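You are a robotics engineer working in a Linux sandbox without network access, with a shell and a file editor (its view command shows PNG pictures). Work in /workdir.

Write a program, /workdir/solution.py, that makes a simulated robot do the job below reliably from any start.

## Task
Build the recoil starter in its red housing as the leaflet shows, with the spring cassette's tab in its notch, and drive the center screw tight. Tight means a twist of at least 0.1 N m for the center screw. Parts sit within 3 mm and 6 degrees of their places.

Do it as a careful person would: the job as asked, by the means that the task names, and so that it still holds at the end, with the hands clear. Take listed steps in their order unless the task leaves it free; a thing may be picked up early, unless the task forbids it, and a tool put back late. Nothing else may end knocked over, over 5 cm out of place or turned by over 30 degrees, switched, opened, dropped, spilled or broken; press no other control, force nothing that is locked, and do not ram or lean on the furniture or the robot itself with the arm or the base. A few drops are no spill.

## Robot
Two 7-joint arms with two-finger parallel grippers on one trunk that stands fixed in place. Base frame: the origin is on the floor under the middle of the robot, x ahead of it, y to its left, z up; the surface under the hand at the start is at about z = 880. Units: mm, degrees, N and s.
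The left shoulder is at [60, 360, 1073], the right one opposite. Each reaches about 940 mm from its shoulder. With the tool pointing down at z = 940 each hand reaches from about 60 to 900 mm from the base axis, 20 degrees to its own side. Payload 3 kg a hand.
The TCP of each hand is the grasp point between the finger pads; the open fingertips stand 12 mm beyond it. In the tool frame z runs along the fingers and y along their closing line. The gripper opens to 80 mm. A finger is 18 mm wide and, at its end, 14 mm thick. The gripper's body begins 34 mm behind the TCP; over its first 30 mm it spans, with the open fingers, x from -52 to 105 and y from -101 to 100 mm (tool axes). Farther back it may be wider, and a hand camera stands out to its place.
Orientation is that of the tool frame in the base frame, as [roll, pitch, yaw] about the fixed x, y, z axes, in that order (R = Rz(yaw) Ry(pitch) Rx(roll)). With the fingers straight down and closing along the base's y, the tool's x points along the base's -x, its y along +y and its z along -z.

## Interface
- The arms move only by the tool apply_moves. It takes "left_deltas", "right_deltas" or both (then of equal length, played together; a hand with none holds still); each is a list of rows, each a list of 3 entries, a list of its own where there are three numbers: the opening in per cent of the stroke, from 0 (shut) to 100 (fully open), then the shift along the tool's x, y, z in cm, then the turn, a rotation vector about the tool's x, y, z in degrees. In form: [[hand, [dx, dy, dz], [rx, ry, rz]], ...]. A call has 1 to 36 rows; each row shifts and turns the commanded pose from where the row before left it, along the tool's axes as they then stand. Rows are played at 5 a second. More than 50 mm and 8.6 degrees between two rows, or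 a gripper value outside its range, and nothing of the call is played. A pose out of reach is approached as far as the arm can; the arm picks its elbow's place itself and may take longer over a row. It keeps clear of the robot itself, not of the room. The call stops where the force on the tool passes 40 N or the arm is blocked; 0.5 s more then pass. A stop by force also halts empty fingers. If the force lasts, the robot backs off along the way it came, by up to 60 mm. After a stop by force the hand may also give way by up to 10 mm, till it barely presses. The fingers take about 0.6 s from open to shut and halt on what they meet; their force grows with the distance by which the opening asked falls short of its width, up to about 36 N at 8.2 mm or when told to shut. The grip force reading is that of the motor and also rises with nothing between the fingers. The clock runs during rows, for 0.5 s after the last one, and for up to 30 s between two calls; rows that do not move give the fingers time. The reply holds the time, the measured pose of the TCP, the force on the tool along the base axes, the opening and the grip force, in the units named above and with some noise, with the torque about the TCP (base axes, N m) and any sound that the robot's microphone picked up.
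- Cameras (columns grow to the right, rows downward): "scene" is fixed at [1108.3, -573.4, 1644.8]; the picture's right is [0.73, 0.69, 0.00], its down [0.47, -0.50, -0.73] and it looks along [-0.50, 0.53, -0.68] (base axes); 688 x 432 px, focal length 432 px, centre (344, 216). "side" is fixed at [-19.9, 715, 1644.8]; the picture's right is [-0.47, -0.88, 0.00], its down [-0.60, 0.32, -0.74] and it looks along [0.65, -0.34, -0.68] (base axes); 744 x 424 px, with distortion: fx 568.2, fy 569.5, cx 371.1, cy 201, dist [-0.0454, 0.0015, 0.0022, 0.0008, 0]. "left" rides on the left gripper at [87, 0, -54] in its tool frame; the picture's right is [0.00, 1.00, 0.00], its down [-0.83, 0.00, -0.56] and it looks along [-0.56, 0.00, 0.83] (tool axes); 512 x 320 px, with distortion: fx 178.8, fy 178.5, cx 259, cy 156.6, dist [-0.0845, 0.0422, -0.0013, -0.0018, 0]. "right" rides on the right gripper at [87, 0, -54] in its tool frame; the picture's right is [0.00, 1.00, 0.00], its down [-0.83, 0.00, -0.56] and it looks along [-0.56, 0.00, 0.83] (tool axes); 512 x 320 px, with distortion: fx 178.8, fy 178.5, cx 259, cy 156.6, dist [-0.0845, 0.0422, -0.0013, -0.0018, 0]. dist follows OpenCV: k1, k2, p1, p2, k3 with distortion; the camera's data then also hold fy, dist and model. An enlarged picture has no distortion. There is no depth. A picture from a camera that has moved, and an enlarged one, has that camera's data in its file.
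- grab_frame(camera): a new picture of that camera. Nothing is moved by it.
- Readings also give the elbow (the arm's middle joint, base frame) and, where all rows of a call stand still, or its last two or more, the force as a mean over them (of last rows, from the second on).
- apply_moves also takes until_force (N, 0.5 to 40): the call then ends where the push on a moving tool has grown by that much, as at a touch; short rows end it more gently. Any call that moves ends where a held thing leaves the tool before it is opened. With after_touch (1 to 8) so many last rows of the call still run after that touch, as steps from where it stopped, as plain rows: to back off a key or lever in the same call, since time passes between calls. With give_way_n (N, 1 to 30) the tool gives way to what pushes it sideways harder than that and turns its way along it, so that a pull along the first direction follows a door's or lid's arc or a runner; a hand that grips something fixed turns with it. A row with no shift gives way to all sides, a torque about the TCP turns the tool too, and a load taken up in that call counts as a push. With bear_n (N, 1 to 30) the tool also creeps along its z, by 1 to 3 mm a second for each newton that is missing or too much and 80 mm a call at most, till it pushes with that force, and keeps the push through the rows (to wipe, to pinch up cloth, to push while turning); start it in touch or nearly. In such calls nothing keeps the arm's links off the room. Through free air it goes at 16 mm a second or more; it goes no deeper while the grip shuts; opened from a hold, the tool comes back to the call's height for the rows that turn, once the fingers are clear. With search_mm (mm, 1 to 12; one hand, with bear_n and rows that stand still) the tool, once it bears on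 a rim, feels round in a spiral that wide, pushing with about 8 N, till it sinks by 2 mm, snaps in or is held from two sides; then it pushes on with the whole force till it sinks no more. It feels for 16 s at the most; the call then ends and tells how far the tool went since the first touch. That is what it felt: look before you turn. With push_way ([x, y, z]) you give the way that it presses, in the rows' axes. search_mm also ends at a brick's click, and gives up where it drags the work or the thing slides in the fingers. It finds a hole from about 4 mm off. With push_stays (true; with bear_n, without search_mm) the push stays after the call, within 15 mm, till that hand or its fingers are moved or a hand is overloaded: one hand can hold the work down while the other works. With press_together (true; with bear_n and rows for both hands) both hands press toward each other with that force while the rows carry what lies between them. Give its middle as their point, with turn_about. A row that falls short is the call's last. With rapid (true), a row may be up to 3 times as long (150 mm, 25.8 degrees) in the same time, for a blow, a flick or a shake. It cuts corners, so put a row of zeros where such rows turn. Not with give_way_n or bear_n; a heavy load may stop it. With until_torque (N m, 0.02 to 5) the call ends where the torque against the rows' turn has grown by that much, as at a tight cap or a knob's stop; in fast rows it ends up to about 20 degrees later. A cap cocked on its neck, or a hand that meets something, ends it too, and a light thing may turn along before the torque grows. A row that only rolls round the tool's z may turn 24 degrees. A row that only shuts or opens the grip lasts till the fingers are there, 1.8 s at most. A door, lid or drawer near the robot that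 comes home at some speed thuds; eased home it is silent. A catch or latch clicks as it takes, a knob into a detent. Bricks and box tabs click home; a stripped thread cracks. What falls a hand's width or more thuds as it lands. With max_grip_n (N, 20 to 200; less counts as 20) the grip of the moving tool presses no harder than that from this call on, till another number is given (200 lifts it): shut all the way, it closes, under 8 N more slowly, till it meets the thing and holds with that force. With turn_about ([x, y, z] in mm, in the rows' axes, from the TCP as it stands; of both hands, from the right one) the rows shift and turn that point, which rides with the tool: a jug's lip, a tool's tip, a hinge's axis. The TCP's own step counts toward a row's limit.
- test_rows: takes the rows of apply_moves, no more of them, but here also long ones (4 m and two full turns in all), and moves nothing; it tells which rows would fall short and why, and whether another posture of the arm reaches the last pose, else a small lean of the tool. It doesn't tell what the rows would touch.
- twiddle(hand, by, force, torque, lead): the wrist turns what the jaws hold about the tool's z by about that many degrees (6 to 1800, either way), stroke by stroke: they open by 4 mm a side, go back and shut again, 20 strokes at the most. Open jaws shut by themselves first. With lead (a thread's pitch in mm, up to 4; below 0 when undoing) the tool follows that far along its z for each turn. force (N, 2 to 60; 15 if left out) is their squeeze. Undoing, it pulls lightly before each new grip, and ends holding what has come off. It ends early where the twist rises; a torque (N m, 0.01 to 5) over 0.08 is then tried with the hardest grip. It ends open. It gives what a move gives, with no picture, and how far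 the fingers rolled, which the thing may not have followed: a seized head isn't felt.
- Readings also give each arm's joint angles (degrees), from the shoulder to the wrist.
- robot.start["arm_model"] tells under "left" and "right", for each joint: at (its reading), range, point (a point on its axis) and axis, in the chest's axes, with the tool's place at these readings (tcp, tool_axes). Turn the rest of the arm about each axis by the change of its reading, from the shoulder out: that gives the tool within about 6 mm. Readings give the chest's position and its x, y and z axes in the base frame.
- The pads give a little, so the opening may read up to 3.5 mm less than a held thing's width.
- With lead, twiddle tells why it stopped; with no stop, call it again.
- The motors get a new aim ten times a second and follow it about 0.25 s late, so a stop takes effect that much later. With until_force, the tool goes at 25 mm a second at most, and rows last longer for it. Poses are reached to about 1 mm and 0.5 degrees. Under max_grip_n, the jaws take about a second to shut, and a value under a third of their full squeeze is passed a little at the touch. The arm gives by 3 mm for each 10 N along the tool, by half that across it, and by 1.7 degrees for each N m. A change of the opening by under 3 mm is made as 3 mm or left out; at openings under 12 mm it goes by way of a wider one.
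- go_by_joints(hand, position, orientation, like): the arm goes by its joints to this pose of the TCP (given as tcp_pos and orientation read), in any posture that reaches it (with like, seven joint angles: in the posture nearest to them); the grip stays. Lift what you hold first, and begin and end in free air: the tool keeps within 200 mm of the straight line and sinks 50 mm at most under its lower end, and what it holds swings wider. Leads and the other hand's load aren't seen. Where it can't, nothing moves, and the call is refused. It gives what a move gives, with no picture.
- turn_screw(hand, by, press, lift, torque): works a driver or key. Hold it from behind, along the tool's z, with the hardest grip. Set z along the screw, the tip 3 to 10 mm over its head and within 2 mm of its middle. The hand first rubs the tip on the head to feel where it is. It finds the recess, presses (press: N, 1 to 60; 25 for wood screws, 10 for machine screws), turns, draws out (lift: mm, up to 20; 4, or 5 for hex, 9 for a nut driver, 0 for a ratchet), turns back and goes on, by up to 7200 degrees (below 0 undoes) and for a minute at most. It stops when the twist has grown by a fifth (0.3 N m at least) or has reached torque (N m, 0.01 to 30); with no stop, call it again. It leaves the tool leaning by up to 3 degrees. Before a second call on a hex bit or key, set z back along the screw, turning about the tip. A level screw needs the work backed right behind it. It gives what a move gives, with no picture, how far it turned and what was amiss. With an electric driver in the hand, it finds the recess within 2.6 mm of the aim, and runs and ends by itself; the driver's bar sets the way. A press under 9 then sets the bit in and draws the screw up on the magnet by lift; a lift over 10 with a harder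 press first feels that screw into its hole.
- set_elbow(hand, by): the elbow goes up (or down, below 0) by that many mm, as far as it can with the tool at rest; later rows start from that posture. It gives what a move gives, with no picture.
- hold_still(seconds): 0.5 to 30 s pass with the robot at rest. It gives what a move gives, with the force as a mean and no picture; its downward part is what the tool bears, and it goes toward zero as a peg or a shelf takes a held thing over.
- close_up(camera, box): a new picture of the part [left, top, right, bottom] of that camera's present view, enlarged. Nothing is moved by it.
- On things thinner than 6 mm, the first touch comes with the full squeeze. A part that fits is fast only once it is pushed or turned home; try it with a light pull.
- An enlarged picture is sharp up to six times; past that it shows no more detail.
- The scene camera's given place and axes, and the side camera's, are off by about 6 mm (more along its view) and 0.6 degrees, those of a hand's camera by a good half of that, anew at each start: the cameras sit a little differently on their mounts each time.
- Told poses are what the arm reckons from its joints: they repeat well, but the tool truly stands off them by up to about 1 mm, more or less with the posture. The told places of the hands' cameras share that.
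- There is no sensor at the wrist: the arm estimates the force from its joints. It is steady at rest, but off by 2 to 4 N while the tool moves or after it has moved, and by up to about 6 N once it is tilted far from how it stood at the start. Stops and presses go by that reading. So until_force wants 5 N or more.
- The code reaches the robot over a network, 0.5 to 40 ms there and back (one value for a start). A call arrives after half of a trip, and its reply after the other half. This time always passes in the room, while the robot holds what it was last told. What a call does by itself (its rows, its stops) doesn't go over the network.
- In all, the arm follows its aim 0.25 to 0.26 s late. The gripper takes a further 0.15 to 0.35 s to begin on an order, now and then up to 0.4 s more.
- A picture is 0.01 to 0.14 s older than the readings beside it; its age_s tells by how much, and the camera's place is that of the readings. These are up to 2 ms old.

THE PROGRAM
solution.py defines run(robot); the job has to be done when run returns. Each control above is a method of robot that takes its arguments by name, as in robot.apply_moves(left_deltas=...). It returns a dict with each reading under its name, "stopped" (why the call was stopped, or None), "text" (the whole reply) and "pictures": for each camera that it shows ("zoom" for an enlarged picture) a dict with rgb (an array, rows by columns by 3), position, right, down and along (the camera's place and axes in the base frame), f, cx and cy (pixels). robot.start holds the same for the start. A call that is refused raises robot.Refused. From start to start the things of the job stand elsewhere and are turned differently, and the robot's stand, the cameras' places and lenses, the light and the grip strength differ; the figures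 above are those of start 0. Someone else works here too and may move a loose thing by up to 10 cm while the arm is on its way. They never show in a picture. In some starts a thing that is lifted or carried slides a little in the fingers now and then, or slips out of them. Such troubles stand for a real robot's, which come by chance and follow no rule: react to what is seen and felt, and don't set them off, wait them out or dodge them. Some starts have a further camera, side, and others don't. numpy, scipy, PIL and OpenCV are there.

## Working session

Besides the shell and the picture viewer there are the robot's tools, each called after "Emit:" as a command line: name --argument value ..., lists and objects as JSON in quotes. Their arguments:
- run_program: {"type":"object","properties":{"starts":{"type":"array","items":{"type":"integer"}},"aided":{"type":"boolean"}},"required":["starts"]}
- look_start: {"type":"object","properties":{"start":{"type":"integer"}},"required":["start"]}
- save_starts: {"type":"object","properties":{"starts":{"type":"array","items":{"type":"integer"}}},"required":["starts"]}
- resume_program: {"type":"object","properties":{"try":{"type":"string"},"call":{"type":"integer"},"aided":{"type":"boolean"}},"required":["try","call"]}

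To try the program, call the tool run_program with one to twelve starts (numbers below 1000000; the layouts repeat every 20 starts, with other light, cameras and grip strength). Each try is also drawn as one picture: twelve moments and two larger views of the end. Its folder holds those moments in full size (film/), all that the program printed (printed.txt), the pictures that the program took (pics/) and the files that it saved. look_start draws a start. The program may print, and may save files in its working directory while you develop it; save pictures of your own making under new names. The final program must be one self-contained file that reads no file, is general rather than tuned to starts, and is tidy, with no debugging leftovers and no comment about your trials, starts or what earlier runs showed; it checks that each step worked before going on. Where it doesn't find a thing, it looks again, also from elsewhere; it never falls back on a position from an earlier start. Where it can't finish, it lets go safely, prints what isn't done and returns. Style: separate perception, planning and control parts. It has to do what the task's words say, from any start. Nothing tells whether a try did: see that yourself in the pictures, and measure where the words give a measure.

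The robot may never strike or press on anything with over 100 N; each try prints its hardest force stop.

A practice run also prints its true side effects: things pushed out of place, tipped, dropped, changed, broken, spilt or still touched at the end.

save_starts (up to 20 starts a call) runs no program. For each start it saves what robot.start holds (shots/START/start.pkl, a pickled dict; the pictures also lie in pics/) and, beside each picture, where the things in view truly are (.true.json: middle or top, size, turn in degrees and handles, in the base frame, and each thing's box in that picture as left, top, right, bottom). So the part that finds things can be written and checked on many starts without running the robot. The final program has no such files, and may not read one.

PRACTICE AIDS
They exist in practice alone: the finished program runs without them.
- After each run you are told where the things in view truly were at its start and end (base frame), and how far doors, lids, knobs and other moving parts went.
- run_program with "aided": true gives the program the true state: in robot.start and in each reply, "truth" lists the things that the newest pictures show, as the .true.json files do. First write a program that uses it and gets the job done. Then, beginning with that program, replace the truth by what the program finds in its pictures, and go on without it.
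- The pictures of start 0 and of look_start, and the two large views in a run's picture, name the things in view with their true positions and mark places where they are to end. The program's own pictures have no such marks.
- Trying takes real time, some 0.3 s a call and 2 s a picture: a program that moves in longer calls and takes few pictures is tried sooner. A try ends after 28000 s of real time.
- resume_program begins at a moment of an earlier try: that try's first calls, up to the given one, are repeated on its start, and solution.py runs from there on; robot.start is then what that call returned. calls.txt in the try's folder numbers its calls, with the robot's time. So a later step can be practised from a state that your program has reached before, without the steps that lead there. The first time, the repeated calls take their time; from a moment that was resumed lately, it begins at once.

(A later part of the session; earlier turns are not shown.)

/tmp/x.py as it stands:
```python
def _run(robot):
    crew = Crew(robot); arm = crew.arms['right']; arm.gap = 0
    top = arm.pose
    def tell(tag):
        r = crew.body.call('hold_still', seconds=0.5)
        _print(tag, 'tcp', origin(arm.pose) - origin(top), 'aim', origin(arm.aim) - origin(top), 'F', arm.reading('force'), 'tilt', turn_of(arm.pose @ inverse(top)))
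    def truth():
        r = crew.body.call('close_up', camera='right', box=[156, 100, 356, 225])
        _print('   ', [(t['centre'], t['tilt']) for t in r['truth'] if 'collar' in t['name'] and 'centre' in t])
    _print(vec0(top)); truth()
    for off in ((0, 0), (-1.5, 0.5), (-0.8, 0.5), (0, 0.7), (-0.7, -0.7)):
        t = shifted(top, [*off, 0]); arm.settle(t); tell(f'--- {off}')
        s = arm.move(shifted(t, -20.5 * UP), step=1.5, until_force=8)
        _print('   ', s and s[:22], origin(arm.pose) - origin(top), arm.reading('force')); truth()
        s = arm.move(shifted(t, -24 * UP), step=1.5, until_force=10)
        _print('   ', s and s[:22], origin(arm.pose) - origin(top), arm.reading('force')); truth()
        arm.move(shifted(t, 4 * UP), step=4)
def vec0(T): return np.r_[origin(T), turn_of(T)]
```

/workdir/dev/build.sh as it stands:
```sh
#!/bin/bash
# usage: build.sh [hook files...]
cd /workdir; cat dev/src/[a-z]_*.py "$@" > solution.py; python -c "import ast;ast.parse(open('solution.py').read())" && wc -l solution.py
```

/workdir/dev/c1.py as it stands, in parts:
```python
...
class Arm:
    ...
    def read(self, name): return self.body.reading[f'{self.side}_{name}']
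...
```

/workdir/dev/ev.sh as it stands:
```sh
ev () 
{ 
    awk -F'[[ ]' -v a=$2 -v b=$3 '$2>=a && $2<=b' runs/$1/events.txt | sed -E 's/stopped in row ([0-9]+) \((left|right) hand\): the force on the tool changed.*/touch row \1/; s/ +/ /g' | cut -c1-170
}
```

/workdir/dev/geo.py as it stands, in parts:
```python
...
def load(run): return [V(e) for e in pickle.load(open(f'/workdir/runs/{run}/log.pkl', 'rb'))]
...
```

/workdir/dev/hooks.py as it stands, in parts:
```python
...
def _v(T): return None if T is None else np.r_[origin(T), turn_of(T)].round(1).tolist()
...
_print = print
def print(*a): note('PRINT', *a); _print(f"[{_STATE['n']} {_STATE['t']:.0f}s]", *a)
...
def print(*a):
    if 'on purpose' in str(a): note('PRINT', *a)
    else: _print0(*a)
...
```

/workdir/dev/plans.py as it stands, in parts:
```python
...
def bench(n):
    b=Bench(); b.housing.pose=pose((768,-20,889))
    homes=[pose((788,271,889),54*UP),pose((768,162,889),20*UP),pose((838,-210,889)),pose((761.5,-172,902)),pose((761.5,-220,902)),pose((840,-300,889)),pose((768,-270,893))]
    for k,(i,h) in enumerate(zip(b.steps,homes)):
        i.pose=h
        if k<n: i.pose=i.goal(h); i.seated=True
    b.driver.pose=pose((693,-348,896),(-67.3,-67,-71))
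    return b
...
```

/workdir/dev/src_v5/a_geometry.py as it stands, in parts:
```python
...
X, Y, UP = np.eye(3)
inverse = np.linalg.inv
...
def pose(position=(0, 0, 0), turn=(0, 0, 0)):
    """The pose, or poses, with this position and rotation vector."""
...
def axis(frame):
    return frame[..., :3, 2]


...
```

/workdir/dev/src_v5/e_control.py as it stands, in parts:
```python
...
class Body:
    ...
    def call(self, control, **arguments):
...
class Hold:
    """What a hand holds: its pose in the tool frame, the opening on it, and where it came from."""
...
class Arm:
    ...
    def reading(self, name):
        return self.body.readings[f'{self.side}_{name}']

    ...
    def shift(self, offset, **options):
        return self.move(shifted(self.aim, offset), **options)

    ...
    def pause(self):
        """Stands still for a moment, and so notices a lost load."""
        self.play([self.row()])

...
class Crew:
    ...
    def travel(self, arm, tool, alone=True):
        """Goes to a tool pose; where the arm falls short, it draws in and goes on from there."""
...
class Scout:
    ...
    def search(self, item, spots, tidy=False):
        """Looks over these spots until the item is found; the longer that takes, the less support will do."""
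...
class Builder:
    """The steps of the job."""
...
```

```bash
cd /workdir; ls runs | tail -12; cat dev/lib.py; cat dev/resume.py; cat dev/drops.py; cat dev/mkdrop.sh
```

```text
029_start106
029_start107
030_start105
031_start106
031_start107
032_start14
033_start19
033_start28
033_start29
033_start30
033_start31
033_start32
import sys, os, pickle, glob
os.chdir('/workdir'); sys.path.insert(0,'/workdir/dev')
for _f in sorted(glob.glob('dev/src/[a-z]_*.py')): exec(compile(open(_f).read(),_f,'exec'))
from ds import RUNS, log, sheet
np.set_printoptions(suppress=True, linewidth=190, precision=2)
_a=np.degrees(np.arcsin(.5628)); _r=np.radians(_a)
MOUNT=np.eye(4); MOUNT[:3,3]=[86.6,0,-53.6]; MOUNT[:3,:3]=np.array([[0,1,0],[-np.cos(_r),0,-np.sin(_r)],[-np.sin(_r),0,np.cos(_r)]]).T
def draw(view, items, others=(), k=1., gain=1.):
    im=cv2.resize(np.clip(view.rgb*gain,0,255).astype(np.uint8),None,fx=k,fy=k,interpolation=cv2.INTER_CUBIC)
    for shape,frame in items:
        p,_=visible_contours(shape,frame,view,others)
        for u in view.pixels(placed(frame,p)): cv2.circle(im,tuple(int(a) for a in np.clip((u*k-.5)*16,-1e5,1e5)),14,(0,255,0),-1,cv2.LINE_AA,4)
    return im
def vec(T): return np.r_[origin(T),turn_of(T)]
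def calib(L,h):
    E=[e for e in L if e['tag']=='finger' and e['hand']==h]
    S=[(finger_shape(e['last'][h+'_opening']),View(e['pic'],MOUNT)) for e in E]
    g=np.arange(-10,10.1,1); F=pose(np.array(list(itertools.product(g,g,g))))@FINGER_AXES
    sc=sum(likeness(s,F,v,1,None,2) for s,v in S)/3; T=F[sc.argmax()]
    f=fit(S,T,[5,5,5,.35,.35,.35],pivot=point_in(inverse(T),origin(MOUNT)),reaches=(1,.6,.4,.3,.3))
    mount=FINGER_AXES@inverse(f.pose)@MOUNT
    s,v=S[2]; p=np.array([[sg*(9+11.8),z,8.74] for sg in(-1,1) for z in range(-3,8)])
    white=np.median(v.lookup(cv2.GaussianBlur(v.rgb,(0,0),2),v.pixels(placed(f.pose,p))),0)+8
    return mount,white
def tool_of(e): return camera_pose(e['pic'])@inverse(MOUNT)
def mkview(e,cal):
    h=e['hand']; T=tool_of(e); v=View(e['pic'],T@cal[h][0],cal[h][1],[(finger_shape(e['last'][h+'_opening']),T@FINGER_AXES)]); v.tool=T; v.e=e; return v
def rect(v,c,z,half,n=600,gain=1):
    g=np.linspace(-half,half,n); Yy,Xx=np.meshgrid(g,g)
    uv=v.pixels(np.stack([c[0]-Xx,c[1]-Yy,0*Xx+z],-1)).astype(np.float32)-.5
    return np.clip(cv2.remap(v.rgb,uv,None,cv2.INTER_CUBIC)*gain,0,255).astype(np.uint8)
SHAPES={p.name+k:s for p in (HOUSING,CASSETTE,REEL,COLLAR,PAWL,PLATE,SCREW,DRIVER) for s,k in ((p.shape,''),(p.standing,'*')) if s}
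PARTS={p.name:p for p in (HOUSING,CASSETTE,REEL,COLLAR,PAWL,PLATE,SCREW,DRIVER)}
class Run:
    def __init__(s,name):
        s.name=name; d=pickle.load(open(f'runs/{name}/log.pkl','rb')); s.views,s.fits=d['views'],d['fits']
    def view(s,i):
        e=s.views[i]; v=View(dict(rgb=cv2.imdecode(e['jpg'],1),f=e['f'],cx=e['centre'][0],cy=e['centre'][1]),e['camera'],e['white'],[(finger_shape(e['opening']),e['tool']@FINGER_AXES)]); v.e=e; v.index=i; return v
    def args(s,k):
        f=s.fits[k]; return (PARTS if f['kind']=='identify' else SHAPES)[f['name']],[s.view(i) for i in f['views']],f['frame'],[(SHAPES[n],T) for n,T in f['others'] if n]
    def show(s,k,T=None,gain=1.3):
        f=s.fits[k]; what,V,_,O=s.args(k); T=f['pose'] if T is None else T
        return [draw(v,[(what.at_rest(T) if isinstance(what,Part) else what,T)],O,gain=gain) for v in V]
def truth(e,name): return [(t['centre'],t['yaw'],t['tilt']) for t in e['truth'] or [] if name in t['name']]

def _shim(robot):
    robot.start.setdefault('arm_model', {'left': {'at': [18.69, -1.62, 4.9, 103.55, 0.19, 78.13, 23.4], 'range': [[-164.0, 164.0], [-99.0, 99.0], [-164.0, 164.0], [6.0, 174.0], [-164.0, 164.0], [-33.0, 179.0], [-209.0, 119.0]], 'point': [[60.0, 360.0, 0.0], [60.0, 360.0, 0.0], [51.5, 362.9, 315.9], [127.1, 329.9, 318.2], [487.1, 172.7, 319.5], [487.1, 172.7, 319.5], [567.6, 137.5, 212.4]], 'axis': [[0.0, 0.0, -1.0], [0.3204, 0.9473, 0.0], [0.0268, -0.0091, -0.9996], [0.4001, 0.9165, 0.0024], [-0.8969, 0.391, 0.2068], [0.3995, 0.9167, -0.0008], [0.0013, 0.0003, 1.0]], 'slides': [False, False, False, False, False, False, False], 'tcp': [567.4, 137.5, 112.4], 'tool_axes': [[-1.0, 0.0024, 0.0013], [0.0024, 1.0, -0.0003], [-0.0013, -0.0003, -1.0]]}, 'right': {'at': [1.8, -25.22, 4.46, 129.06, 1.95, 76.1,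 5.28], 'range': [[-164.0, 164.0], [-99.0, 99.0], [-164.0, 164.0], [6.0, 174.0], [-164.0, 164.0], [-33.0, 179.0], [-209.0, 119.0]], 'point': [[60.0, -360.0, 0.0], [60.0, -360.0, 0.0], [-74.6, -364.2, 285.9], [-0.4, -355.5, 320.9], [390.2, -316.0, 308.7], [390.2, -316.0, 308.7], [477.8, -307.7, 201.7]], 'axis': [[0.0, 0.0, 1.0], [-0.0314, 0.9995, 0.0], [-0.4259, -0.0134, 0.9047], [-0.1016, 0.9943, -0.0331], [0.9665, 0.0908, -0.2402], [-0.0935, 0.9956, 0.0], [0.0, 0.0, -1.0]], 'slides': [False, False, False, False, False, False, False], 'tcp': [477.8, -307.8, 101.7], 'tool_axes': [[-1.0, -0.0015, 0.0], [-0.0015, 1.0, 0.0], [0.0, 0.0, -1.0]]}})
    robot.start.setdefault('pictures', {})
    for c in ('left', 'right', 'scene'):
        if c not in robot.start['pictures']: robot.start['pictures'][c] = robot.grab_frame(camera=c)['pictures'][c]
_hooked = run
def run(robot):
    _shim(robot); _hooked(robot)

DROP = {DROPS}
LAST = {LAST}
ATTEMPTS = 25
_HOME = {}
_RNG = []
def _drop(b, arm, goal):
    item, rng = arm.hold.item, _RNG[0]
    DROP[item.part.name] -= 1
    src = _HOME.setdefault(id(item), arm.hold.source)
    share = rng.uniform(0.2, 1.0)
    if item.part in (PAWL, SCREW) and 0.55 < share < 0.85: share -= 0.35
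    shape = item.part.shape
    end = goal @ inverse(arm.hold.frame)
    route = b.crew.reach(arm).route(arm.aim, end, b.bench.top + 10, placed(arm.hold.frame, shape.hull))
    tool = route[int(share * (len(route) - 2))]
    want = point_in(src, shape.middle) * (1 - share) + point_in(goal, shape.middle) * share + rng.normal(size=3) * 6
    tool = shifted(tool, (want - point_in(tool @ arm.hold.frame, shape.middle)) * [1, 1, 0])
    tool = shifted(tool, (b.bench.top + 12 - lowest(shape, tool @ arm.hold.frame)) * UP)
    b.crew.travel(arm, b.crew.reach(arm).within(tool))
    arm.release(arm.opening + 6)
    arm.shift(30 * UP)
    arm.gap = 0
    item.pose, item.whereabouts = None, origin(arm.pose)
    r = b.crew.body.call('close_up', camera='scene', box=[0, 0, 688, 432])
    note('DROPPED', item.part.name, [(t['centre'], t['yaw'], t['tilt']) for t in _STATE['truth'] if item.part.name.split()[-1] in t['name']])
    raise Setback('(dropped on purpose)')
def _patch(name):
    old = getattr(Builder, name)
    def new(b, arm, goal):
        if DROP.get(arm.hold.item.part.name): _drop(b, arm, goal)
        return old(b, arm, goal)
    setattr(Builder, name, new)
_patch('insert'); _patch('stand_on_screw')
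def _run(robot):
    b = Builder(robot)
    _RNG.append(np.random.default_rng(int(robot.start['pictures']['scene']['rgb'].sum()) % 100000))
    try:
        for name, step in b.steps():
            b.persist(step)
            note('DONE', name)
            if LAST in name: break
        print('built')
    except Unfinished as e:
        print('STOPPED', e)
    finally:
        b.withdraw()
#!/bin/bash
# usage: mkdrop.sh "{'rope reel':3}" reel
cd /workdir; sed "s/{DROPS}/$1/; s/{LAST}/'$2'/" dev/drops.py > /tmp/x.py; dev/build.sh dev/hooks.py /tmp/x.py
```

```bash
cd /workdir; . dev/ev.sh; grep -nE "PRINT|TAKEN|DELIVERY|REMOVAL|NUDGE|PASSED|INSERTED|grip|left the tool|sound|thud" runs/033_start19/events.txt | sed -E 's/ +/ /g' | cut -c1-260 | tail -32
```

```text
31:[66 96s] DELIVERY spring cassette ('left', 56, [-0.6, 0.6, 17.5, 67.1, 162.0, -2.9], 'cost', 10.3, 'goal', [768.2, -19.8, 893.7, -0.2, -0.0, 0.1], 'twist', np.float64(-17.0)) 3.1s
34:[76 112s] grip 53.6
35:[77 113s] TAKEN spring cassette left [ 4. 39. 5. 84. -5. 52. 20.] tilt 0.0
39:[86 130s] INSERTED spring cassette [ 0.6 -0.2 0.7] [-1.5, 1.0, 7.0]
45:[101 154s] DELIVERY rope reel ('left', 57.8, [0.7, -0.2, 28.5, -177.6, 23.4, 7.8], 'cost', 3.2, 'goal', [767.6, -20.8, 904.5, 0.0, -0.2, 180.0], 'twist', np.float64(14.0)) 1.5s
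48:[113 170s] grip 55.6
49:[114 171s] TAKEN rope reel left [10. 39. 8. 84. -8. 53. 26.] tilt 0.0
53:[122 185s] INSERTED rope reel [ 1.4 -0.6 0.1] [0.2, -0.3, 1.3]
59:[136 204s] DELIVERY friction collar ('right', 22.9, [0.0, 0.0, 14.5, 0.0, 180.0, 0.0], 'cost', 3.5, 'goal', [768.1, -21.1, 927.5, 0.0, 0.0, -45.0], 'twist', np.float64(71.0)) 1.3s
62:[145 216s] grip 21.8
63:[146 217s] TAKEN friction collar right [14. 60. -8. 48. 7. 73. 9.] tilt 0.0
67:[154 229s] INSERTED friction collar [ 0.4 -0. -0.8] [-1.7, -2.4, 2.5]
73:[167 243s] DELIVERY pawl ('right', 30, [10.2, -2.1, 15.0, 137.9, 115.7, 0.0], 'cost', 7.3, 'goal', [775.8, -0.5, 926.5, 0.2, 0.2, -179.9], 'twist', np.float64(-53.0)) 0.9s
76:[175 256s] grip 28.8
77:[176 258s] TAKEN pawl right [ 34. 45. -28. 77. 21. 63. 104.] tilt 0.0
78:[178 261s] ! apply_moves ['stopped in row 10 (right hand): the held thing left the tool; the commanded pose is now the measured one']
79:[178 261s] PRINT Trying again: the pawl slipped out of the fingers.
82:[184 270s] DELIVERY pawl None 0.2s
83:[184 270s] REMOVAL pawl ('right', np.float64(33.0), [9.2, -11.9, 1.2, -61.6, 77.5, 73.3], 'cost', 35.6, 'goal', [537.0, 9.0, 884.4, -79.1, 51.1, -51.1], 'twist', np.float64(23.0)) 6.5s
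86:[191 289s] grip 27.6
87:[192 291s] TAKEN pawl right [ 13. 44. 7. 76. -5. 60. -84.] tilt 90.0
91:[206 315s] DELIVERY pawl ('left', 7, [-0.0, -9.5, -10.5, -69.3, 69.3, 69.3], 'cost', 18.0, 'goal', [542.3, 0.0, 982.0, -7.9, 58.0, -170.2], 'twist', np.float64(-70.0), 'ONWARD', ('right', 30, [10.6, -0.1, 14.7, 129.9, 109.0, -17.1], 'cost', 0.0, 'goal', [77
94:[216 331s] grip 5.0
95:[217 332s] TAKEN pawl left [ 21. 21. 17. 116. -11. 47. 62.] tilt 90.0
96:[219 339s] ! apply_moves ['heard: thud', 'stopped in row 26 (left hand): the held thing left the tool; the commanded pose is now the measured one']
97:[219 339s] PRINT Trying again: the pawl slipped out of the fingers.
98:[220 342s] ! apply_moves ['heard: thud']
108:[244 379s] PRINT Stopped: the pawl is nowhere to be seen. Not done: fit the pawl, fit the pawl, fit the friction plate, fit the center screw, run the screw in, drive the screw tight, put the screwdriver back.
```

```bash
cd /workdir; ls runs/033_start19 runs/033_start19/film; sed -n '215,223p' runs/033_start19/calls.txt | cut -c1-400; . dev/ev.sh; ev 033_start19 176 222
```

```text
runs/033_start19:
calls.txt
events.txt
film
film.png
log.pkl
pics
printed.txt
solution.py

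runs/033_start19/film:
00_0s.png
01_23s.png
02_40s.png
03_66s.png
04_86s.png
05_113s.png
06_138s.png
07_176s.png
08_208s.png
09_264s.png
10_315s.png
11_381s.png
215 329.8 s apply_moves
216 330.9 s apply_moves
217 332.5 s apply_moves
218 333.8 s apply_moves
219 339.3 s apply_moves
220 341.9 s apply_moves
221 341.9 s close_up
222 343.7 s apply_moves
223 343.8 s close_up
[176 258s] TAKEN pawl right [ 34. 45. -28. 77. 21. 63. 104.] tilt 0.0
[178 261s] ! apply_moves ['stopped in row 10 (right hand): the held thing left the tool; the commanded pose is now the measured one']
[178 261s] PRINT Trying again: the pawl slipped out of the fingers.
[180 264s] guess pawl 51 [([755.0, -136.0, 897.0], 90, 0.59), ([963.0, 39.0, 866.0], 82, 0.57), ([953.0, -78.0, 876.0], 54, 0.57)] 2.2s
[184 270s] #32 identify pawl examine sup 0.75 [756.2, -134.1, 893.5, -89.3, -16.2, 22.0] d [ 1.3 2. -3.2 -1.7 3.4 -2.9] 2.4s
[184 270s] DELIVERY pawl None 0.2s
[184 270s] REMOVAL pawl ('right', np.float64(33.0), [9.2, -11.9, 1.2, -61.6, 77.5, 73.3], 'cost', 35.6, 'goal', [537.0, 9.0, 884.4, -79.1, 51.1, -51.1], 'twist', np.float
[187 283s] #33 track pawl close_on sup 0.97 [757.1, -133.4, 893.3, -89.2, -16.3, 21.6] d [ 0.8 0.7 -0.2 0.2 -0.3 -0.2] 0.1s
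[188 285s] settled [0. 0.1 0.6] [0.1 0. 0.1]
[191 289s] grip 27.6
[192 291s] TAKEN pawl right [ 13. 44. 7. 76. -5. 60. -84.] tilt 90.0
[197 300s] settled [ 0. -0.1 0. ] [ 0.1 -0.2 -0.1]
[198 303s] ! apply_moves ["touch row 10
[206 315s] #34 identify pawl examine sup 0.81 [535.8, 7.9, 885.9, -74.4, 58.5, -54.1] d [-1.5 -1.2 1.6 3. 1.5 -7.2] 2.3s
[206 315s] DELIVERY pawl ('left', 7, [-0.0, -9.5, -10.5, -69.3, 69.3, 69.3], 'cost', 18.0, 'goal', [542.3, 0.0, 982.0, -7.9, 58.0, -170.2], 'twist', np.float64(-70.0), 'O
[209 322s] #35 track pawl close_on sup 0.99 [536.4, 7.7, 885.3, -74.2, 58.6, -54.2] d [ 0.6 -0.2 -0.6 0.1 -0.1 -0.2] 0.1s
[213 326s] settled [ 0.2 0.1 -0.3] [ 0.2 -0.1 -0.2]
[216 331s] grip 5.0
[217 332s] TAKEN pawl left [ 21. 21. 17. 116. -11. 47. 62.] tilt 90.0
[219 339s] ! apply_moves ['heard: thud', 'stopped in row 26 (left hand): the held thing left the tool; the commanded pose is now the measured one']
[219 339s] PRINT Trying again: the pawl slipped out of the fingers.
[220 342s] ! apply_moves ['heard: thud']
[221 342s] guess pawl 58 [] 0.0s
```

```bash
cd /workdir; for r in runs/*; do if [ -f $r/events.txt ]; then n=$(grep -c "slipped out" $r/events.txt); t=$(grep -c "TAKEN" $r/events.txt); if [ $n -gt 0 ]; then echo "$r slips $n of $t: $(grep 'slipped out' $r/events.txt | sed -E 's/.*\[([0-9]+) .*again: the (.*) slipped.*/\2@\1/' | tr '\n' ';')"; fi; fi; done; ls runs | wc -l
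```

```text
runs/015_start0 slips 1 of 0: rope reel@82;
runs/018_start18 slips 1 of 0: spring cassette@168;
runs/021_start22 slips 2 of 0: pawl@249;center screw@513;
runs/022_start26 slips 1 of 0: screwdriver@663;
runs/022_start27 slips 1 of 0: pawl@372;
runs/027_start100 slips 1 of 11: spring cassette@322;
runs/027_start104 slips 1 of 9: spring cassette@110;
runs/031_start106 slips 4 of 27: pawl@329;pawl@350;center screw@784;center screw@890;
runs/033_start19 slips 2 of 6: pawl@178;pawl@219;
runs/033_start30 slips 6 of 14: pawl@213;friction plate@326;center screw@392;screwdriver@487;screwdriver@530;screwdriver@564;
runs/033_start31 slips 1 of 8: friction plate@270;
69
```

```bash
cd /workdir; sed -n '208,217p' runs/033_start19/calls.txt; grep "DELIVERY pawl ('left', 7" runs/033_start19/events.txt
cat > /tmp/x0.py <<'E'
def _run(robot):
    b = Builder(robot); bench = b.bench
    bench.housing.pose = pose([768, -20, 889]); 
    arm = b.crew.arms['left']; item = bench.pawls[0]
    frame = pose([536.4, 7.7, 885.3], [-74.2, 58.6, -54.2]); goal = pose([542.3, 0.0, 982.0], [-7.9, 58.0, -170.2])
    def where():
        r = b.crew.body.call('close_up', camera='scene', box=[0, 0, 688, 432])
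        return [(t['centre'], t['tilt']) for t in _STATE['truth'] if 'pawl' in t['name']]
    _print('start', where(), arm.opening)
    GRIP
    _print('opening', arm.opening, arm.reading('finger_force'))
    arm.hold = Hold(item, inverse(arm.pose) @ frame, arm.opening, frame)
    try:
        arm.shift(16 * UP, step=4)
        b.crew.travel(arm, goal @ inverse(arm.hold.frame), alone=False)
        _print('arrived', arm.opening, where())
        for k in range(5):
            arm.pause()
    except Setback as e:
        _print(e, _STATE['t'], _v(arm.pose), axis(arm.pose), arm.pose[:3,0])
    _print(where()); arm.hold=None; arm.pause(); arm.pause(); _print(where())
E
sed 's/GRIP/arm.grip(0)/' /tmp/x0.py > /tmp/x.py; dev/build.sh dev/hooks.py /tmp/x.py dev/resume.py
```

```text
208 322.1 s apply_moves
209 322.1 s close_up
210 323.4 s apply_moves
211 324.4 s apply_moves
212 325.3 s apply_moves
213 326.3 s apply_moves
214 328.2 s apply_moves
215 329.8 s apply_moves
216 330.9 s apply_moves
217 332.5 s apply_moves
[206 315s] DELIVERY pawl ('left', 7, [-0.0, -9.5, -10.5, -69.3, 69.3, 69.3], 'cost', 18.0, 'goal', [542.3, 0.0, 982.0, -7.9, 58.0, -170.2], 'twist', np.float64(-70.0), 'ONWARD', ('right', 30, [10.6, -0.1, 14.7, 129.9, 109.0, -17.1], 'cost', 0.0, 'goal', [775.8, -0.5, 926.5, 0.2, 0.2, -179.9], 'twist', np.float64(-56.0))) 0.2s
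2176 solution.py
```

Emit:
resume_program --try "033_start19" --call 214 --aided true

```text
start 19: the program ran to its end; ended at 341 s after 13 calls; force stops 0; side effects: wj rs pawl1 on the floor; picture: runs/034_start19/film.png
truly, at the start (base frame, mm): spring cassette middle [785.0, 268.0, 894.0], turned -35.0 degrees; rope reel middle [768.0, 162.0, 902.0], turned -70.0 degrees; starter pawl middle [772.0, -172.0, 902.0], turned -90.0 degrees; starter pawl middle [772.0, -220.0, 902.0], turned -90.0 degrees; friction collar middle [838.0, -210.0, 894.0], turned -90.0 degrees; friction plate middle [840.0, -300.0, 894.0], turned -90.0 degrees; starter housing middle [777.0, -1.0, 915.0], turned -90.0 degrees; starter job board middle [768.0, -20.0, 903.0], turned -90.0 degrees; cross screwdriver middle [694.0, -248.0, 904.0], turned -90.0 degrees; tire inflator pressure dial middle [922.0, 5.0, 940.0], turned to 0.0 degrees (shut 0.0, open 120.0); tire inflator start button middle [929.0, -50.0, 928.0], slid to -0.0 (shut 0.0, open 4.0); tire inflator middle [988.0, -50.0, 961.0], turned -90.0 degrees
truly, at the end (base frame, mm): spring cassette middle [764.0, -20.0, 899.0], turned -90.0 degrees; rope reel middle [769.0, -20.0, 917.0], turned -90.0 degrees; starter pawl middle [276.0, -202.0, 8.0], turned 46.0 degrees; starter pawl middle [772.0, -220.0, 902.0], turned -90.0 degrees; friction collar middle [768.0, -20.0, 932.0], turned -135.0 degrees; friction plate middle [840.0, -300.0, 894.0], turned -90.0 degrees; center screw middle [768.0, -270.0, 902.0], turned -90.0 degrees; starter housing middle [777.0, -1.0, 915.0], turned -90.0 degrees; starter job board middle [768.0, -20.0, 903.0], turned -90.0 degrees; cross screwdriver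 middle [694.0, -248.0, 904.0], turned -90.0 degrees; locks drawer middle [579.0, 0.0, 670.0], slid to 0.0 (shut 0.0, open 352.0); tire inflator pressure dial middle [922.0, 5.0, 940.0], turned to 0.0 degrees (shut 0.0, open 120.0); tire inflator start button middle [929.0, -50.0, 928.0], slid to -0.0 (shut 0.0, open 4.0); maple block middle [770.0, -590.0, 915.0], turned 100.0 degrees
truly, parts that move: tire inflator pressure dial turns from 0 (shut) to 120 (open) degrees: 0 at the start, 0 to 0 on the way, 0 at the end; tire inflator start button slides from 0 (shut) to 4 (open) mm: -0 at the start, -0 to -0 on the way, -0 at the end; measuring drawer slides from 0 (shut) to 352 (open) mm: 0 at the start, 0 to 0 on the way, 0 at the end; spanners drawer slides from 0 (shut) to 352 (open) mm: 0 at the start, 0 to 0 on the way, 0 at the end; locks drawer slides from 0 (shut) to 352 (open) mm: 0 at the start, 0 to 0 on the way, 0 at the end; bronze bushing slides from 0 (shut) to 17 (open) mm: 0 at the start, 0 to 0 on the way, 0 at the end
start [([540.0, -1.0, 884.0], 90), ([772.0, -220.0, 902.0], 0)] 14.6
opening 5.0 44.5
the pawl slipped out of the fingers 339.5 [541.9, 13.6, 1002.7, 91.9, 105.1, -51.1] [-0.  -0.8 -0.6] [-0.1  0.6 -0.8]
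[([316.0, -144.0, 711.0], 39), ([772.0, -220.0, 902.0], 0)]
[([276.0, -202.0, 8.0], 180), ([772.0, -220.0, 902.0], 0)]
```

```bash
cd /workdir; sed 's/GRIP/arm.gap=0; arm.play([arm.row()]*3, max_grip_n=20); arm.grip(0)/' /tmp/x0.py > /tmp/x.py; dev/build.sh dev/hooks.py /tmp/x.py dev/resume.py
```

```text
2176 solution.py
```

Emit:
resume_program --try "033_start19" --call 214 --aided true

```text
start 19: the program ran to its end; ended at 347 s after 20 calls; force stops 0; side effects: wj rs pawl1 is still touched; picture: runs/035_start19/film.png
truly, at the start (base frame, mm): spring cassette middle [785.0, 268.0, 894.0], turned -35.0 degrees; rope reel middle [768.0, 162.0, 902.0], turned -70.0 degrees; starter pawl middle [772.0, -172.0, 902.0], turned -90.0 degrees; starter pawl middle [772.0, -220.0, 902.0], turned -90.0 degrees; friction collar middle [838.0, -210.0, 894.0], turned -90.0 degrees; friction plate middle [840.0, -300.0, 894.0], turned -90.0 degrees; starter housing middle [777.0, -1.0, 915.0], turned -90.0 degrees; starter job board middle [768.0, -20.0, 903.0], turned -90.0 degrees; cross screwdriver middle [694.0, -248.0, 904.0], turned -90.0 degrees; tire inflator pressure dial middle [922.0, 5.0, 940.0], turned to 0.0 degrees (shut 0.0, open 120.0); tire inflator start button middle [929.0, -50.0, 928.0], slid to -0.0 (shut 0.0, open 4.0); tire inflator middle [988.0, -50.0, 961.0], turned -90.0 degrees
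truly, at the end (base frame, mm): rope reel middle [769.0, -20.0, 917.0], turned -90.0 degrees; starter pawl middle [533.0, 0.0, 982.0], turned 87.0 degrees; starter pawl middle [772.0, -220.0, 902.0], turned -90.0 degrees; friction collar middle [768.0, -20.0, 932.0], turned -135.0 degrees; friction plate middle [840.0, -300.0, 894.0], turned -90.0 degrees; center screw middle [768.0, -270.0, 902.0], turned -90.0 degrees; starter job board middle [768.0, -20.0, 903.0], turned -90.0 degrees; starter housing middle [777.0, -1.0, 915.0], turned -90.0 degrees; cross screwdriver middle [694.0, -248.0, 904.0], turned -90.0 degrees; locks drawer middle [579.0, 0.0, 670.0], slid to 0.0 (shut 0.0, open 352.0); tire inflator pressure dial middle [922.0, 5.0, 940.0], turned to 0.0 degrees (shut 0.0, open 120.0); tire inflator start button middle [929.0, -50.0, 928.0], slid to -0.0 (shut 0.0, open 4.0); maple block middle [770.0, -590.0, 915.0], turned 100.0 degrees
truly, parts that move: tire inflator pressure dial turns from 0 (shut) to 120 (open) degrees: 0 at the start, 0 to 0 on the way, 0 at the end; tire inflator start button slides from 0 (shut) to 4 (open) mm: -0 at the start, -0 to -0 on the way, -0 at the end; locks drawer slides from 0 (shut) to 352 (open) mm: 0 at the start, 0 to 0 on the way, 0 at the end
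start [([540.0, -1.0, 884.0], 90), ([772.0, -220.0, 902.0], 0)] 14.6
opening 5.6 22.8
arrived 5.6 [([533.0, 0.0, 982.0], 36), ([772.0, -220.0, 902.0], 0)]
[([533.0, 0.0, 982.0], 36), ([772.0, -220.0, 902.0], 0)]
[([533.0, 0.0, 982.0], 36), ([772.0, -220.0, 902.0], 0)]
```

```bash
cd /workdir; cat > /tmp/s.py <<'E'
import re,pickle,glob,numpy as np
for r in sorted(glob.glob('runs/*/events.txt')):
    L=open(r).read().split('\n'); 
    idx=[i for i,l in enumerate(L) if 'slipped out' in l]
    if not idx: continue
    try: d=pickle.load(open(r.replace('events.txt','log.pkl'),'rb'))
    except Exception as e: print(r,e); continue
    for i in idx:
        n,t=map(int,re.match(r'\[(\d+) (\d+)s',L[i]).groups()); name=re.search(r'the (.*) slipped',L[i]).group(1)
        v=next((v for v in d['views'] if v['n']>n),None)
        nxt=next((l for l in L[i:] if 'close_on' in l),'')
        m=re.search(r'sup \S+ \[([^\]]*)\]',nxt)
        g=[l for l in L[:i] if ' grip ' in l][-1]
        tg=int(re.match(r'\[(\d+) (\d+)s',g).group(2))
        p=np.array(eval(m.group(1))[:3]) if m else None
        print(r.split('/')[1],name,'dt',t-tg,g.split()[-1],'hand',None if v is None else np.round(v['point'][:2]),'found',p, None if p is None or v is None else round(float(np.linalg.norm(p[:2]-v['point'][:2]))), 'thud' in L[i-1])
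E
python3 /tmp/s.py
```

```text
015_start0 rope reel dt 5 55.9 hand [767.  63.] found None None False
018_start18 spring cassette dt 5 53.5 hand [781. 168.] found None None False
021_start22 pawl dt 5 5.4 hand [546.  -6.] found [553.5  56.  884.7] 63 False
021_start22 center screw dt 2 9.7 hand [ 770. -271.] found [ 769.  -270.1  892.5] 1 False
022_start26 screwdriver dt 54 32.7 hand [738. -80.] found None None False
022_start27 pawl dt 5 5.4 hand [540.  -8.] found [505.  -50.7 888.8] 55 False
027_start100 spring cassette dt 3 53.4 hand [541.  -6.] found [550.7  -2.7 879.5] 10 False
027_start104 spring cassette dt 6 64.0 hand [638.   5.] found [6.232e+02 8.000e-01 8.804e+02] 15 False
031_start106 pawl dt 6 28.8 hand [ 768. -114.] found [ 798.7 -176.1  893.2] 69 False
031_start106 pawl dt 5 28.3 hand [660. -82.] found [ 676.3 -103.8  893.5] 27 True
031_start106 center screw dt 3 3.2 hand [ 753. -136.] found [ 768.6 -136.7  893.2] 16 False
031_start106 center screw dt 8 9.7 hand [552.   0.] found [495.9  -5.  882.4] 56 False
033_start19 pawl dt 5 28.8 hand [ 769. -132.] found [ 757.1 -133.4  893.3] 12 False
033_start19 pawl dt 8 5.0 hand [541.  14.] found None None True
033_start30 pawl dt 4 29.0 hand [ 771. -156.] found [ 758.6 -140.3  898.5] 20 False
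033_start30 friction plate dt 2 25.2 hand [ 840. -300.] found [ 839.9 -300.1  889.5] 1 False
033_start30 center screw dt 4 10.1 hand [ 768. -118.] found [ 768.7 -158.9  902.4] 41 False
033_start30 screwdriver dt 5 32.8 hand [ 714. -136.] found [ 695.2 -308.5  892.8] 173 False
033_start30 screwdriver dt 3 33.0 hand [606.  -5.] found [442.1   7.7 886.6] 164 False
033_start30 screwdriver dt 3 33.2 hand [607. -10.] found [444.3   7.2 886.4] 163 False
033_start31 friction plate dt 2 25.3 hand [ 692. -299.] found [ 840.7 -298.4  889.3] 149 False
```

```bash
cd /workdir; grep -hE " grip [2-6]\.[0-9]" runs/*/events.txt | wc -l; grep -E " grip [2-6]\.[0-9]" runs/*/events.txt | sed -E 's/ +/ /g; s/runs.//; s/.events.txt//' | tr '\n' ';'; sed 's/GRIP/arm.gap=0; arm.play([arm.row()]*3, max_grip_n=200); arm.grip(0); arm.pause()/; s/range(5)/range(12)/' /tmp/x0.py > /tmp/x.py; dev/build.sh dev/hooks.py /tmp/x.py dev/resume.py
```

```text
26
020_start23:[280 399s] grip 5.6;021_start22:[246 397s] grip 5.4;021_start22:[265 442s] grip 5.2;021_start22:[576 924s] grip 3.2;021_start24:[207 320s] grip 5.3;021_start24:[307 484s] grip 5.3;022_start23:[294 467s] grip 5.6;022_start23:[323 527s] grip 5.6;022_start23:[407 658s] grip 5.6;022_start25:[280 439s] grip 5.5;022_start25:[311 505s] grip 5.2;022_start26:[263 417s] grip 5.7;022_start26:[306 517s] grip 5.4;022_start26:[385 638s] grip 6.0;022_start27:[247 415s] grip 5.0;022_start27:[369 634s] grip 5.4;031_start106:[438 692s] grip 5.6;031_start106:[534 850s] grip 5.5;031_start106:[781 1174s] grip 3.2;031_start106:[816 1234s] grip 3.4;031_start106:[855 1292s] grip 3.4;031_start106:[908 1392s] grip 3.4;033_start19:[216 331s] grip 5.0;033_start30:[226 316s] grip 5.7;034_start19:[3 331s] grip 5.0;035_start19:[3 332s] grip 5.6;2176 solution.py
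```

Emit:
resume_program --try "033_start19" --call 214 --aided true

```text
start 19: the program ran to its end; ended at 352 s after 28 calls; force stops 0; side effects: wj rs pawl1 is still touched; picture: runs/036_start19/film.png
truly, at the start (base frame, mm): spring cassette middle [785.0, 268.0, 894.0], turned -35.0 degrees; rope reel middle [768.0, 162.0, 902.0], turned -70.0 degrees; starter pawl middle [772.0, -172.0, 902.0], turned -90.0 degrees; starter pawl middle [772.0, -220.0, 902.0], turned -90.0 degrees; friction collar middle [838.0, -210.0, 894.0], turned -90.0 degrees; friction plate middle [840.0, -300.0, 894.0], turned -90.0 degrees; starter housing middle [777.0, -1.0, 915.0], turned -90.0 degrees; starter job board middle [768.0, -20.0, 903.0], turned -90.0 degrees; cross screwdriver middle [694.0, -248.0, 904.0], turned -90.0 degrees; tire inflator pressure dial middle [922.0, 5.0, 940.0], turned to 0.0 degrees (shut 0.0, open 120.0); tire inflator start button middle [929.0, -50.0, 928.0], slid to -0.0 (shut 0.0, open 4.0); tire inflator middle [988.0, -50.0, 961.0], turned -90.0 degrees
truly, at the end (base frame, mm): rope reel middle [769.0, -20.0, 917.0], turned -90.0 degrees; starter pawl middle [534.0, 2.0, 984.0], turned 75.0 degrees; starter pawl middle [772.0, -220.0, 902.0], turned -90.0 degrees; friction collar middle [768.0, -20.0, 932.0], turned -135.0 degrees; friction plate middle [840.0, -300.0, 894.0], turned -90.0 degrees; center screw middle [768.0, -270.0, 902.0], turned -90.0 degrees; starter job board middle [768.0, -20.0, 903.0], turned -90.0 degrees; starter housing middle [777.0, -1.0, 915.0], turned -90.0 degrees; cross screwdriver middle [694.0, -248.0, 904.0], turned -90.0 degrees; locks drawer middle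 [579.0, 0.0, 670.0], slid to 0.0 (shut 0.0, open 352.0); tire inflator pressure dial middle [922.0, 5.0, 940.0], turned to 0.0 degrees (shut 0.0, open 120.0); tire inflator start button middle [929.0, -50.0, 928.0], slid to -0.0 (shut 0.0, open 4.0); maple block middle [770.0, -590.0, 915.0], turned 100.0 degrees
truly, parts that move: tire inflator pressure dial turns from 0 (shut) to 120 (open) degrees: 0 at the start, 0 to 0 on the way, 0 at the end; tire inflator start button slides from 0 (shut) to 4 (open) mm: -0 at the start, -0 to -0 on the way, -0 at the end; locks drawer slides from 0 (shut) to 352 (open) mm: 0 at the start, 0 to 0 on the way, 0 at the end
start [([540.0, -1.0, 884.0], 90), ([772.0, -220.0, 902.0], 0)] 14.6
opening 5.2 44.4
arrived 5.6 [([534.0, 2.0, 984.0], 36), ([772.0, -220.0, 902.0], 0)]
[([534.0, 2.0, 984.0], 36), ([772.0, -220.0, 902.0], 0)]
[([534.0, 2.0, 984.0], 36), ([772.0, -220.0, 902.0], 0)]
```

```bash
cd /workdir; . dev/ev.sh; ev 033_start30 480 640 | grep -v "guess\|refine" | cut -c1-200 | head -60; grep -E "FETCHED|REMOVAL screwdriver" runs/033_start30/events.txt | cut -c1-250
```

```text
[481 774s] settled [-0.2 -0. 0. ] [0.1 0.1 0.2]
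[484 778s] grip 32.8
[485 780s] TAKEN screwdriver right [ 21. 38. 5. 85. -37. 78. -49.] tilt 87.0
[485 780s] FETCHED ('right', 32.5, [5.0, -0.0, 172.2, -163.1, 0.0, 76.1], 'cost', 12.8, 'goal', [767.8, -20.1, 952.1, -0.0, -0.0, -91.3], 'twist', np.float64(-69.0))
[487 783s] ! apply_moves ['stopped in row 6 (right hand): the held thing left the tool; the commanded pose is now the measured one']
[487 783s] PRINT Trying again: the screwdriver slipped out of the fingers.
[493 790s] #92 identify screwdriver examine sup 0.75 [695.0, -308.5, 891.8, -66.8, -63.7, -74.1] d [ 0.6 2.3 2.1 3.1 -0.2 1.6] 1.8s
[493 790s] REMOVAL screwdriver ('right', 32.5, [4.0, -0.0, 168.0, -127.3, 0.0, 127.3], 'cost', 1.4, 'goal', [439.6, 4.9, 888.1, 122.7, -2.9, 129.0], 'twist', np.float64(3
[496 804s] #93 track screwdriver close_on sup 0.84 [695.2, -308.5, 892.8, -66.7, -63.5, -74.2] d [ 0.2 -0. 1. 0.2 -0. -0.1] 0.1s
[498 807s] settled [-0.2 -0. 0.2] [-0.1 -0.2 -0. ]
[501 811s] grip 33.2
[502 813s] TAKEN screwdriver right [ 3. 31. 17. 98. -4. 50. -67.] tilt 84.0
[509 824s] settled [ 0.2 -0.1 -0.1] [-0.2 0.1 -0.2]
[510 826s] ! apply_moves ["touch row 8
[518 838s] #94 identify screwdriver examine sup 0.70 [439.0, 0.5, 886.6, 122.9, -2.0, 129.7] d [-1. -4.9 -4.7 0.2 -0.3 1.1] 1.7s
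[521 844s] #95 track screwdriver close_on sup 0.92 [438.4, 0.0, 886.4, 123.0, -1.8, 129.7] d [-0.5 -0.5 -0.2 -0. 0. 0.2] 0.1s
[525 848s] settled [-0. 0.2 0.2] [-0.1 0.1 -0. ]
[528 853s] grip 33.0
[529 854s] TAKEN screwdriver left [ 38. 55. -16. 57. 27. 104. 20.] tilt 87.0
[529 854s] FETCHED ('left', 32.5, [5.0, -0.0, 168.3, -163.1, 0.0, 76.1], 'cost', 17.9, 'goal', [767.8, -20.1, 952.1, -0.0, -0.0, -175.2], 'twist', np.float64(43.0))
[530 856s] ! apply_moves ['stopped in row 5 (left hand): the held thing left the tool; the commanded pose is now the measured one']
[530 856s] PRINT Trying again: the screwdriver slipped out of the fingers.
[538 866s] #96 identify screwdriver examine sup 0.67 [442.3, 7.8, 886.7, 120.9, -6.3, 127.4] d [-1. -1.6 8.6 -0. -0.1 0.1] 1.5s
[541 872s] #97 track screwdriver close_on sup 0.86 [442.1, 7.7, 886.6, 120.7, -6.5, 127.3] d [-0.2 -0.2 -0.1 0. -0. -0.2] 0.1s
[543 874s] settled [-0.1 -0.1 0.5] [ 0. -0.4 -0.1]
[544 875s] ! apply_moves ["touch row 6
[545 877s] PRINT Trying again: the fingers did not get a hold on the screwdriver.
[550 883s] #98 identify screwdriver examine sup 0.68 [442.4, 7.5, 886.4, 120.0, -6.4, 127.9] d [ 0. -0.4 -0.3 -0.1 -0.7 -0.2] 1.6s
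[554 893s] #99 track screwdriver close_on sup 0.92 [441.4, 8.3, 886.6, 121.1, -6.6, 126.9] d [-1. 0.8 0.3 0.1 1. -0.1] 0.1s
[559 898s] settled [ 0.2 0.1 -0.3] [ 0. 0.1 -0.2]
[562 902s] grip 33.2
[563 904s] TAKEN screwdriver left [ 36. 58. -14. 51. 24. 108. 18.] tilt 87.0
[563 904s] FETCHED ('left', 32.5, [6.9, -0.0, 166.0, -163.1, 0.0, 76.1], 'cost', 20.2, 'goal', [767.8, -20.1, 952.1, -0.0, -0.0, -175.2], 'twist', np.float64(43.0))
[564 905s] ! apply_moves ['stopped in row 4 (left hand): the held thing left the tool; the commanded pose is now the measured one']
[564 905s] PRINT Trying again: the screwdriver slipped out of the fingers.
[573 921s] #100 identify screwdriver examine sup 0.75 [444.2, 7.9, 885.8, 121.4, -5.2, 128.0] d [-0.7 -1.2 6.8 -0. -0.2 -0. ] 1.7s
[577 929s] #101 track screwdriver close_on sup 0.95 [444.3, 7.2, 886.4, 121.4, -5.0, 128.0] d [ 0.1 -0.7 0.6 -0. 0. 0.1] 0.1s
[583 935s] settled [ 0.3 1. -0.1] [ 0.1 0.1 -0. ]
[584 937s] ! apply_moves ["touch row 6
[585 938s] PRINT Trying again: the fingers did not get a hold on the screwdriver.
[590 944s] #102 identify screwdriver examine sup 0.71 [444.4, 7.4, 887.1, 121.6, -5.0, 127.9] d [ 0.2 -0.5 1.3 0. 0.1 0.1] 1.6s
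[593 950s] #103 track screwdriver close_on sup 0.94 [444.1, 7.3, 886.7, 121.5, -5.0, 128.0] d [-0.3 -0. -0.4 -0. -0.1 0.1] 0.1s
[599 955s] settled [ 0.2 -0.2 0.3] [ 0.1 0.1 -0.1]
[600 957s] ! apply_moves ["touch row 4
[601 958s] PRINT Trying again: the fingers did not get a hold on the screwdriver.
[606 964s] #104 identify screwdriver examine sup 0.69 [444.6, 7.5, 886.8, 121.5, -5.1, 127.9] d [ 0.2 0.1 -0.3 -0. -0. -0.1] 1.8s
[609 970s] #105 track screwdriver close_on sup 0.95 [444.3, 7.4, 886.4, 121.4, -5.0, 128.0] d [-0.4 -0.1 -0.3 -0. -0.1 0.1] 0.1s
[613 974s] settled [ 0.2 0.1 -0. ] [-0.1 0. 0.2]
[614 975s] ! apply_moves ["touch row 6
[615 977s] PRINT Trying again: the fingers did not get a hold on the screwdriver.
[620 983s] #106 identify screwdriver examine sup 0.70 [444.5, 7.4, 886.7, 121.5, -5.0, 128.0] d [-0.1 -0.1 -0. -0. -0. 0.1] 1.8s
[620 983s] NUDGE screwdriver ('left', 0, [-0.1, 45.4, 199.4, 116.4, -26.1, -110.6], 'cost', 13.1, 'goal', [434.1, 13.4, 886.7, 121.5, -5.0, 128.0], 'twist', np.float64(6.
[629 1004s] settled [ 0.1 -0.2 0. ] [ 0.1 -0.1 -0.1]
[640 1021s] #107 identify screwdriver examine sup 0.70 [444.2, 7.6, 886.9, 121.5, -5.1, 127.9] d [ 2. -1.1 -1.4 -0. -0.1 0.3] 1.7s
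[485 780s] FETCHED ('right', 32.5, [5.0, -0.0, 172.2, -163.1, 0.0, 76.1], 'cost', 12.8, 'goal', [767.8, -20.1, 952.1, -0.0, -0.0, -91.3], 'twist', np.float64(-69.0))
[493 790s] REMOVAL screwdriver ('right', 32.5, [4.0, -0.0, 168.0, -127.3, 0.0, 127.3], 'cost', 1.4, 'goal', [439.6, 4.9, 888.1, 122.7, -2.9, 129.0], 'twist', np.float64(36.0)) 8.1s
[529 854s] FETCHED ('left', 32.5, [5.0, -0.0, 168.3, -163.1, 0.0, 76.1], 'cost', 17.9, 'goal', [767.8, -20.1, 952.1, -0.0, -0.0, -175.2], 'twist', np.float64(43.0))
[563 904s] FETCHED ('left', 32.5, [6.9, -0.0, 166.0, -163.1, 0.0, 76.1], 'cost', 20.2, 'goal', [767.8, -20.1, 952.1, -0.0, -0.0, -175.2], 'twist', np.float64(43.0))
```

```bash
cd /workdir; cat > /tmp/s.py <<'E'
import re,glob,numpy as np
n=0
for r in sorted(glob.glob('runs/*/events.txt')):
    if int(r.split('/')[1][:3])<22: continue
    for l in open(r):
        if ' track ' in l and ('measure_held' in l or 'measure_bit' in l):
            d=np.array(re.search(r' d \[([^\]]*)\]',l).group(1).split(),float); n+=1
            if np.linalg.norm(d[:3])>(2.2 if 'held' in l else 7) or np.linalg.norm(d[3:])>5: print(r.split('/')[1],l.split('track')[0].split('#')[0].strip(),l.split('track')[1].split('[')[0],d)
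print(n)
E
python3 /tmp/s.py | cut -c1-150 | tail -40
```

```text
022_start23 [152 230s]  spring cassette measure_held sup 0.71  [ 0.2 -0.  -0.9 -0.5  8.2  0.3]
022_start25 [316 516s]  pawl measure_held sup 0.52  [ -1.4   0.1   4.3 -16.6  -2.3  -7.6]
022_start25 [337 545s]  pawl measure_held sup 0.91  [0.3 1.  0.7 8.3 2.6 4.3]
022_start26 [208 324s]  friction collar measure_held sup 0.87  [1.  2.2 1.2 2.3 1.5 0. ]
022_start27 [252 422s]  pawl measure_held sup 0.60  [-2.  -1.5  0.7  1.3  2.5 11.5]
022_start27 [273 452s]  pawl measure_held sup 0.87  [ 0.3  0.9  0.8 -1.3  1.2 -8.3]
026_start101 [206 397s]  spring cassette measure_held sup 0.81  [-3.9 -1.  -2.2  0.2  2.1  0.2]
027_start100 [426 589s]  spring cassette measure_held sup 0.84  [ 0.3  0.2  0.3  6.6 -4.2 -0.3]
027_start100 [641 838s]  spring cassette measure_held sup 0.85  [ 0.6  1.2  0.4  5.2 -2.9 -0.3]
027_start104 [308 450s]  rope reel measure_held sup 0.79  [-0.1 -1.3 -2.3  0.  -0.  -4.5]
031_start106 [103 187s]  spring cassette measure_held sup 0.86  [-0.6  0.8  0.1  8.3  5.3 -0.6]
031_start106 [279 445s]  friction collar measure_held sup 0.74  [-2.2  1.5  2.   1.4 -0.7 -0. ]
031_start106 [285 452s]  friction collar measure_held sup 0.77  [ 2.  -2.  -0.5 -0.7  0.5 -0. ]
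031_start106 [396 629s]  pawl measure_held sup 0.88  [-3.2  0.7  0.3  2.7 -2.4  2.1]
031_start106 [443 700s]  pawl measure_held sup 0.68  [ -1.3  -2.9   4.1  -3.6 -10.1  -7.1]
031_start106 [675 1029s]  friction plate measure_held sup 0.88  [ 2.4 -0.1 -1.8  0.  -0.5  0. ]
031_start106 [821 1241s]  center screw measure_held sup 0.57  [-2.5 -4.1 -2.4 -1.  -1.3  1.2]
031_start106 [860 1300s]  center screw measure_held sup 0.48  [-2.2  5.1 -0.  10.9 -0.7 -1.1]
031_start106 [913 1400s]  center screw measure_held sup 0.50  [-1.8  2.7  0.2 -8.6 -7.4  4.9]
031_start106 [933 1433s]  center screw measure_held sup 0.68  [-2.6 -0.9 -0.4 -4.6 11.7  0. ]
031_start107 [141 296s]  spring cassette measure_held sup 0.78  [-1.9  1.   1.  -0.7  0.4 -1.8]
031_start107 [220 401s]  spring cassette measure_held sup 0.78  [-1.7  1.4  1.2 -0.2  0.6 -2.2]
031_start107 [230 413s]  spring cassette measure_held sup 0.82  [-0.5  1.1  0.3  6.8  3.2  0.2]
033_start28 [271 379s]  friction plate measure_held sup 0.90  [ 2.5 -0.2 -1.3  0.2  0.   0. ]
033_start29 [159 235s]  friction collar measure_held sup 0.77  [-0.7  1.9  1.1  0.4 -0.4  0. ]
033_start29 [265 370s]  friction plate measure_held sup 0.87  [ 1.8 -0.1 -1.5  0.1  0.  -0. ]
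033_start30 [350 478s]  friction plate measure_held sup 0.91  [ 1.9  0.2 -1.2 -0.6 -0.1  0. ]
033_start30 [412 549s]  center screw measure_held sup 0.85  [ 2.1  0.3 -1.1  0.7 -1.6 -0. ]
033_start31 [170 255s]  friction collar measure_held sup 0.85  [ 0.7 -0.3 -3.4  1.  -0.8 -0. ]
033_start31 [201 301s]  pawl measure_held sup 0.91  [ 1.2  0.5  0.6  0.1 -1.5 -7.8]
033_start31 [296 418s]  friction plate measure_held sup 0.90  [ 2.2 -0.6 -1.3  0.   0.3  0. ]
033_start32 [195 283s]  pawl measure_held sup 0.97  [ 2.   1.4 -0.   0.  -0.3 -0.4]
033_start32 [323 436s]  center screw measure_held sup 0.92  [ 2.7 -0.1 -0.7 -0.1 -2.2  0. ]
167
```

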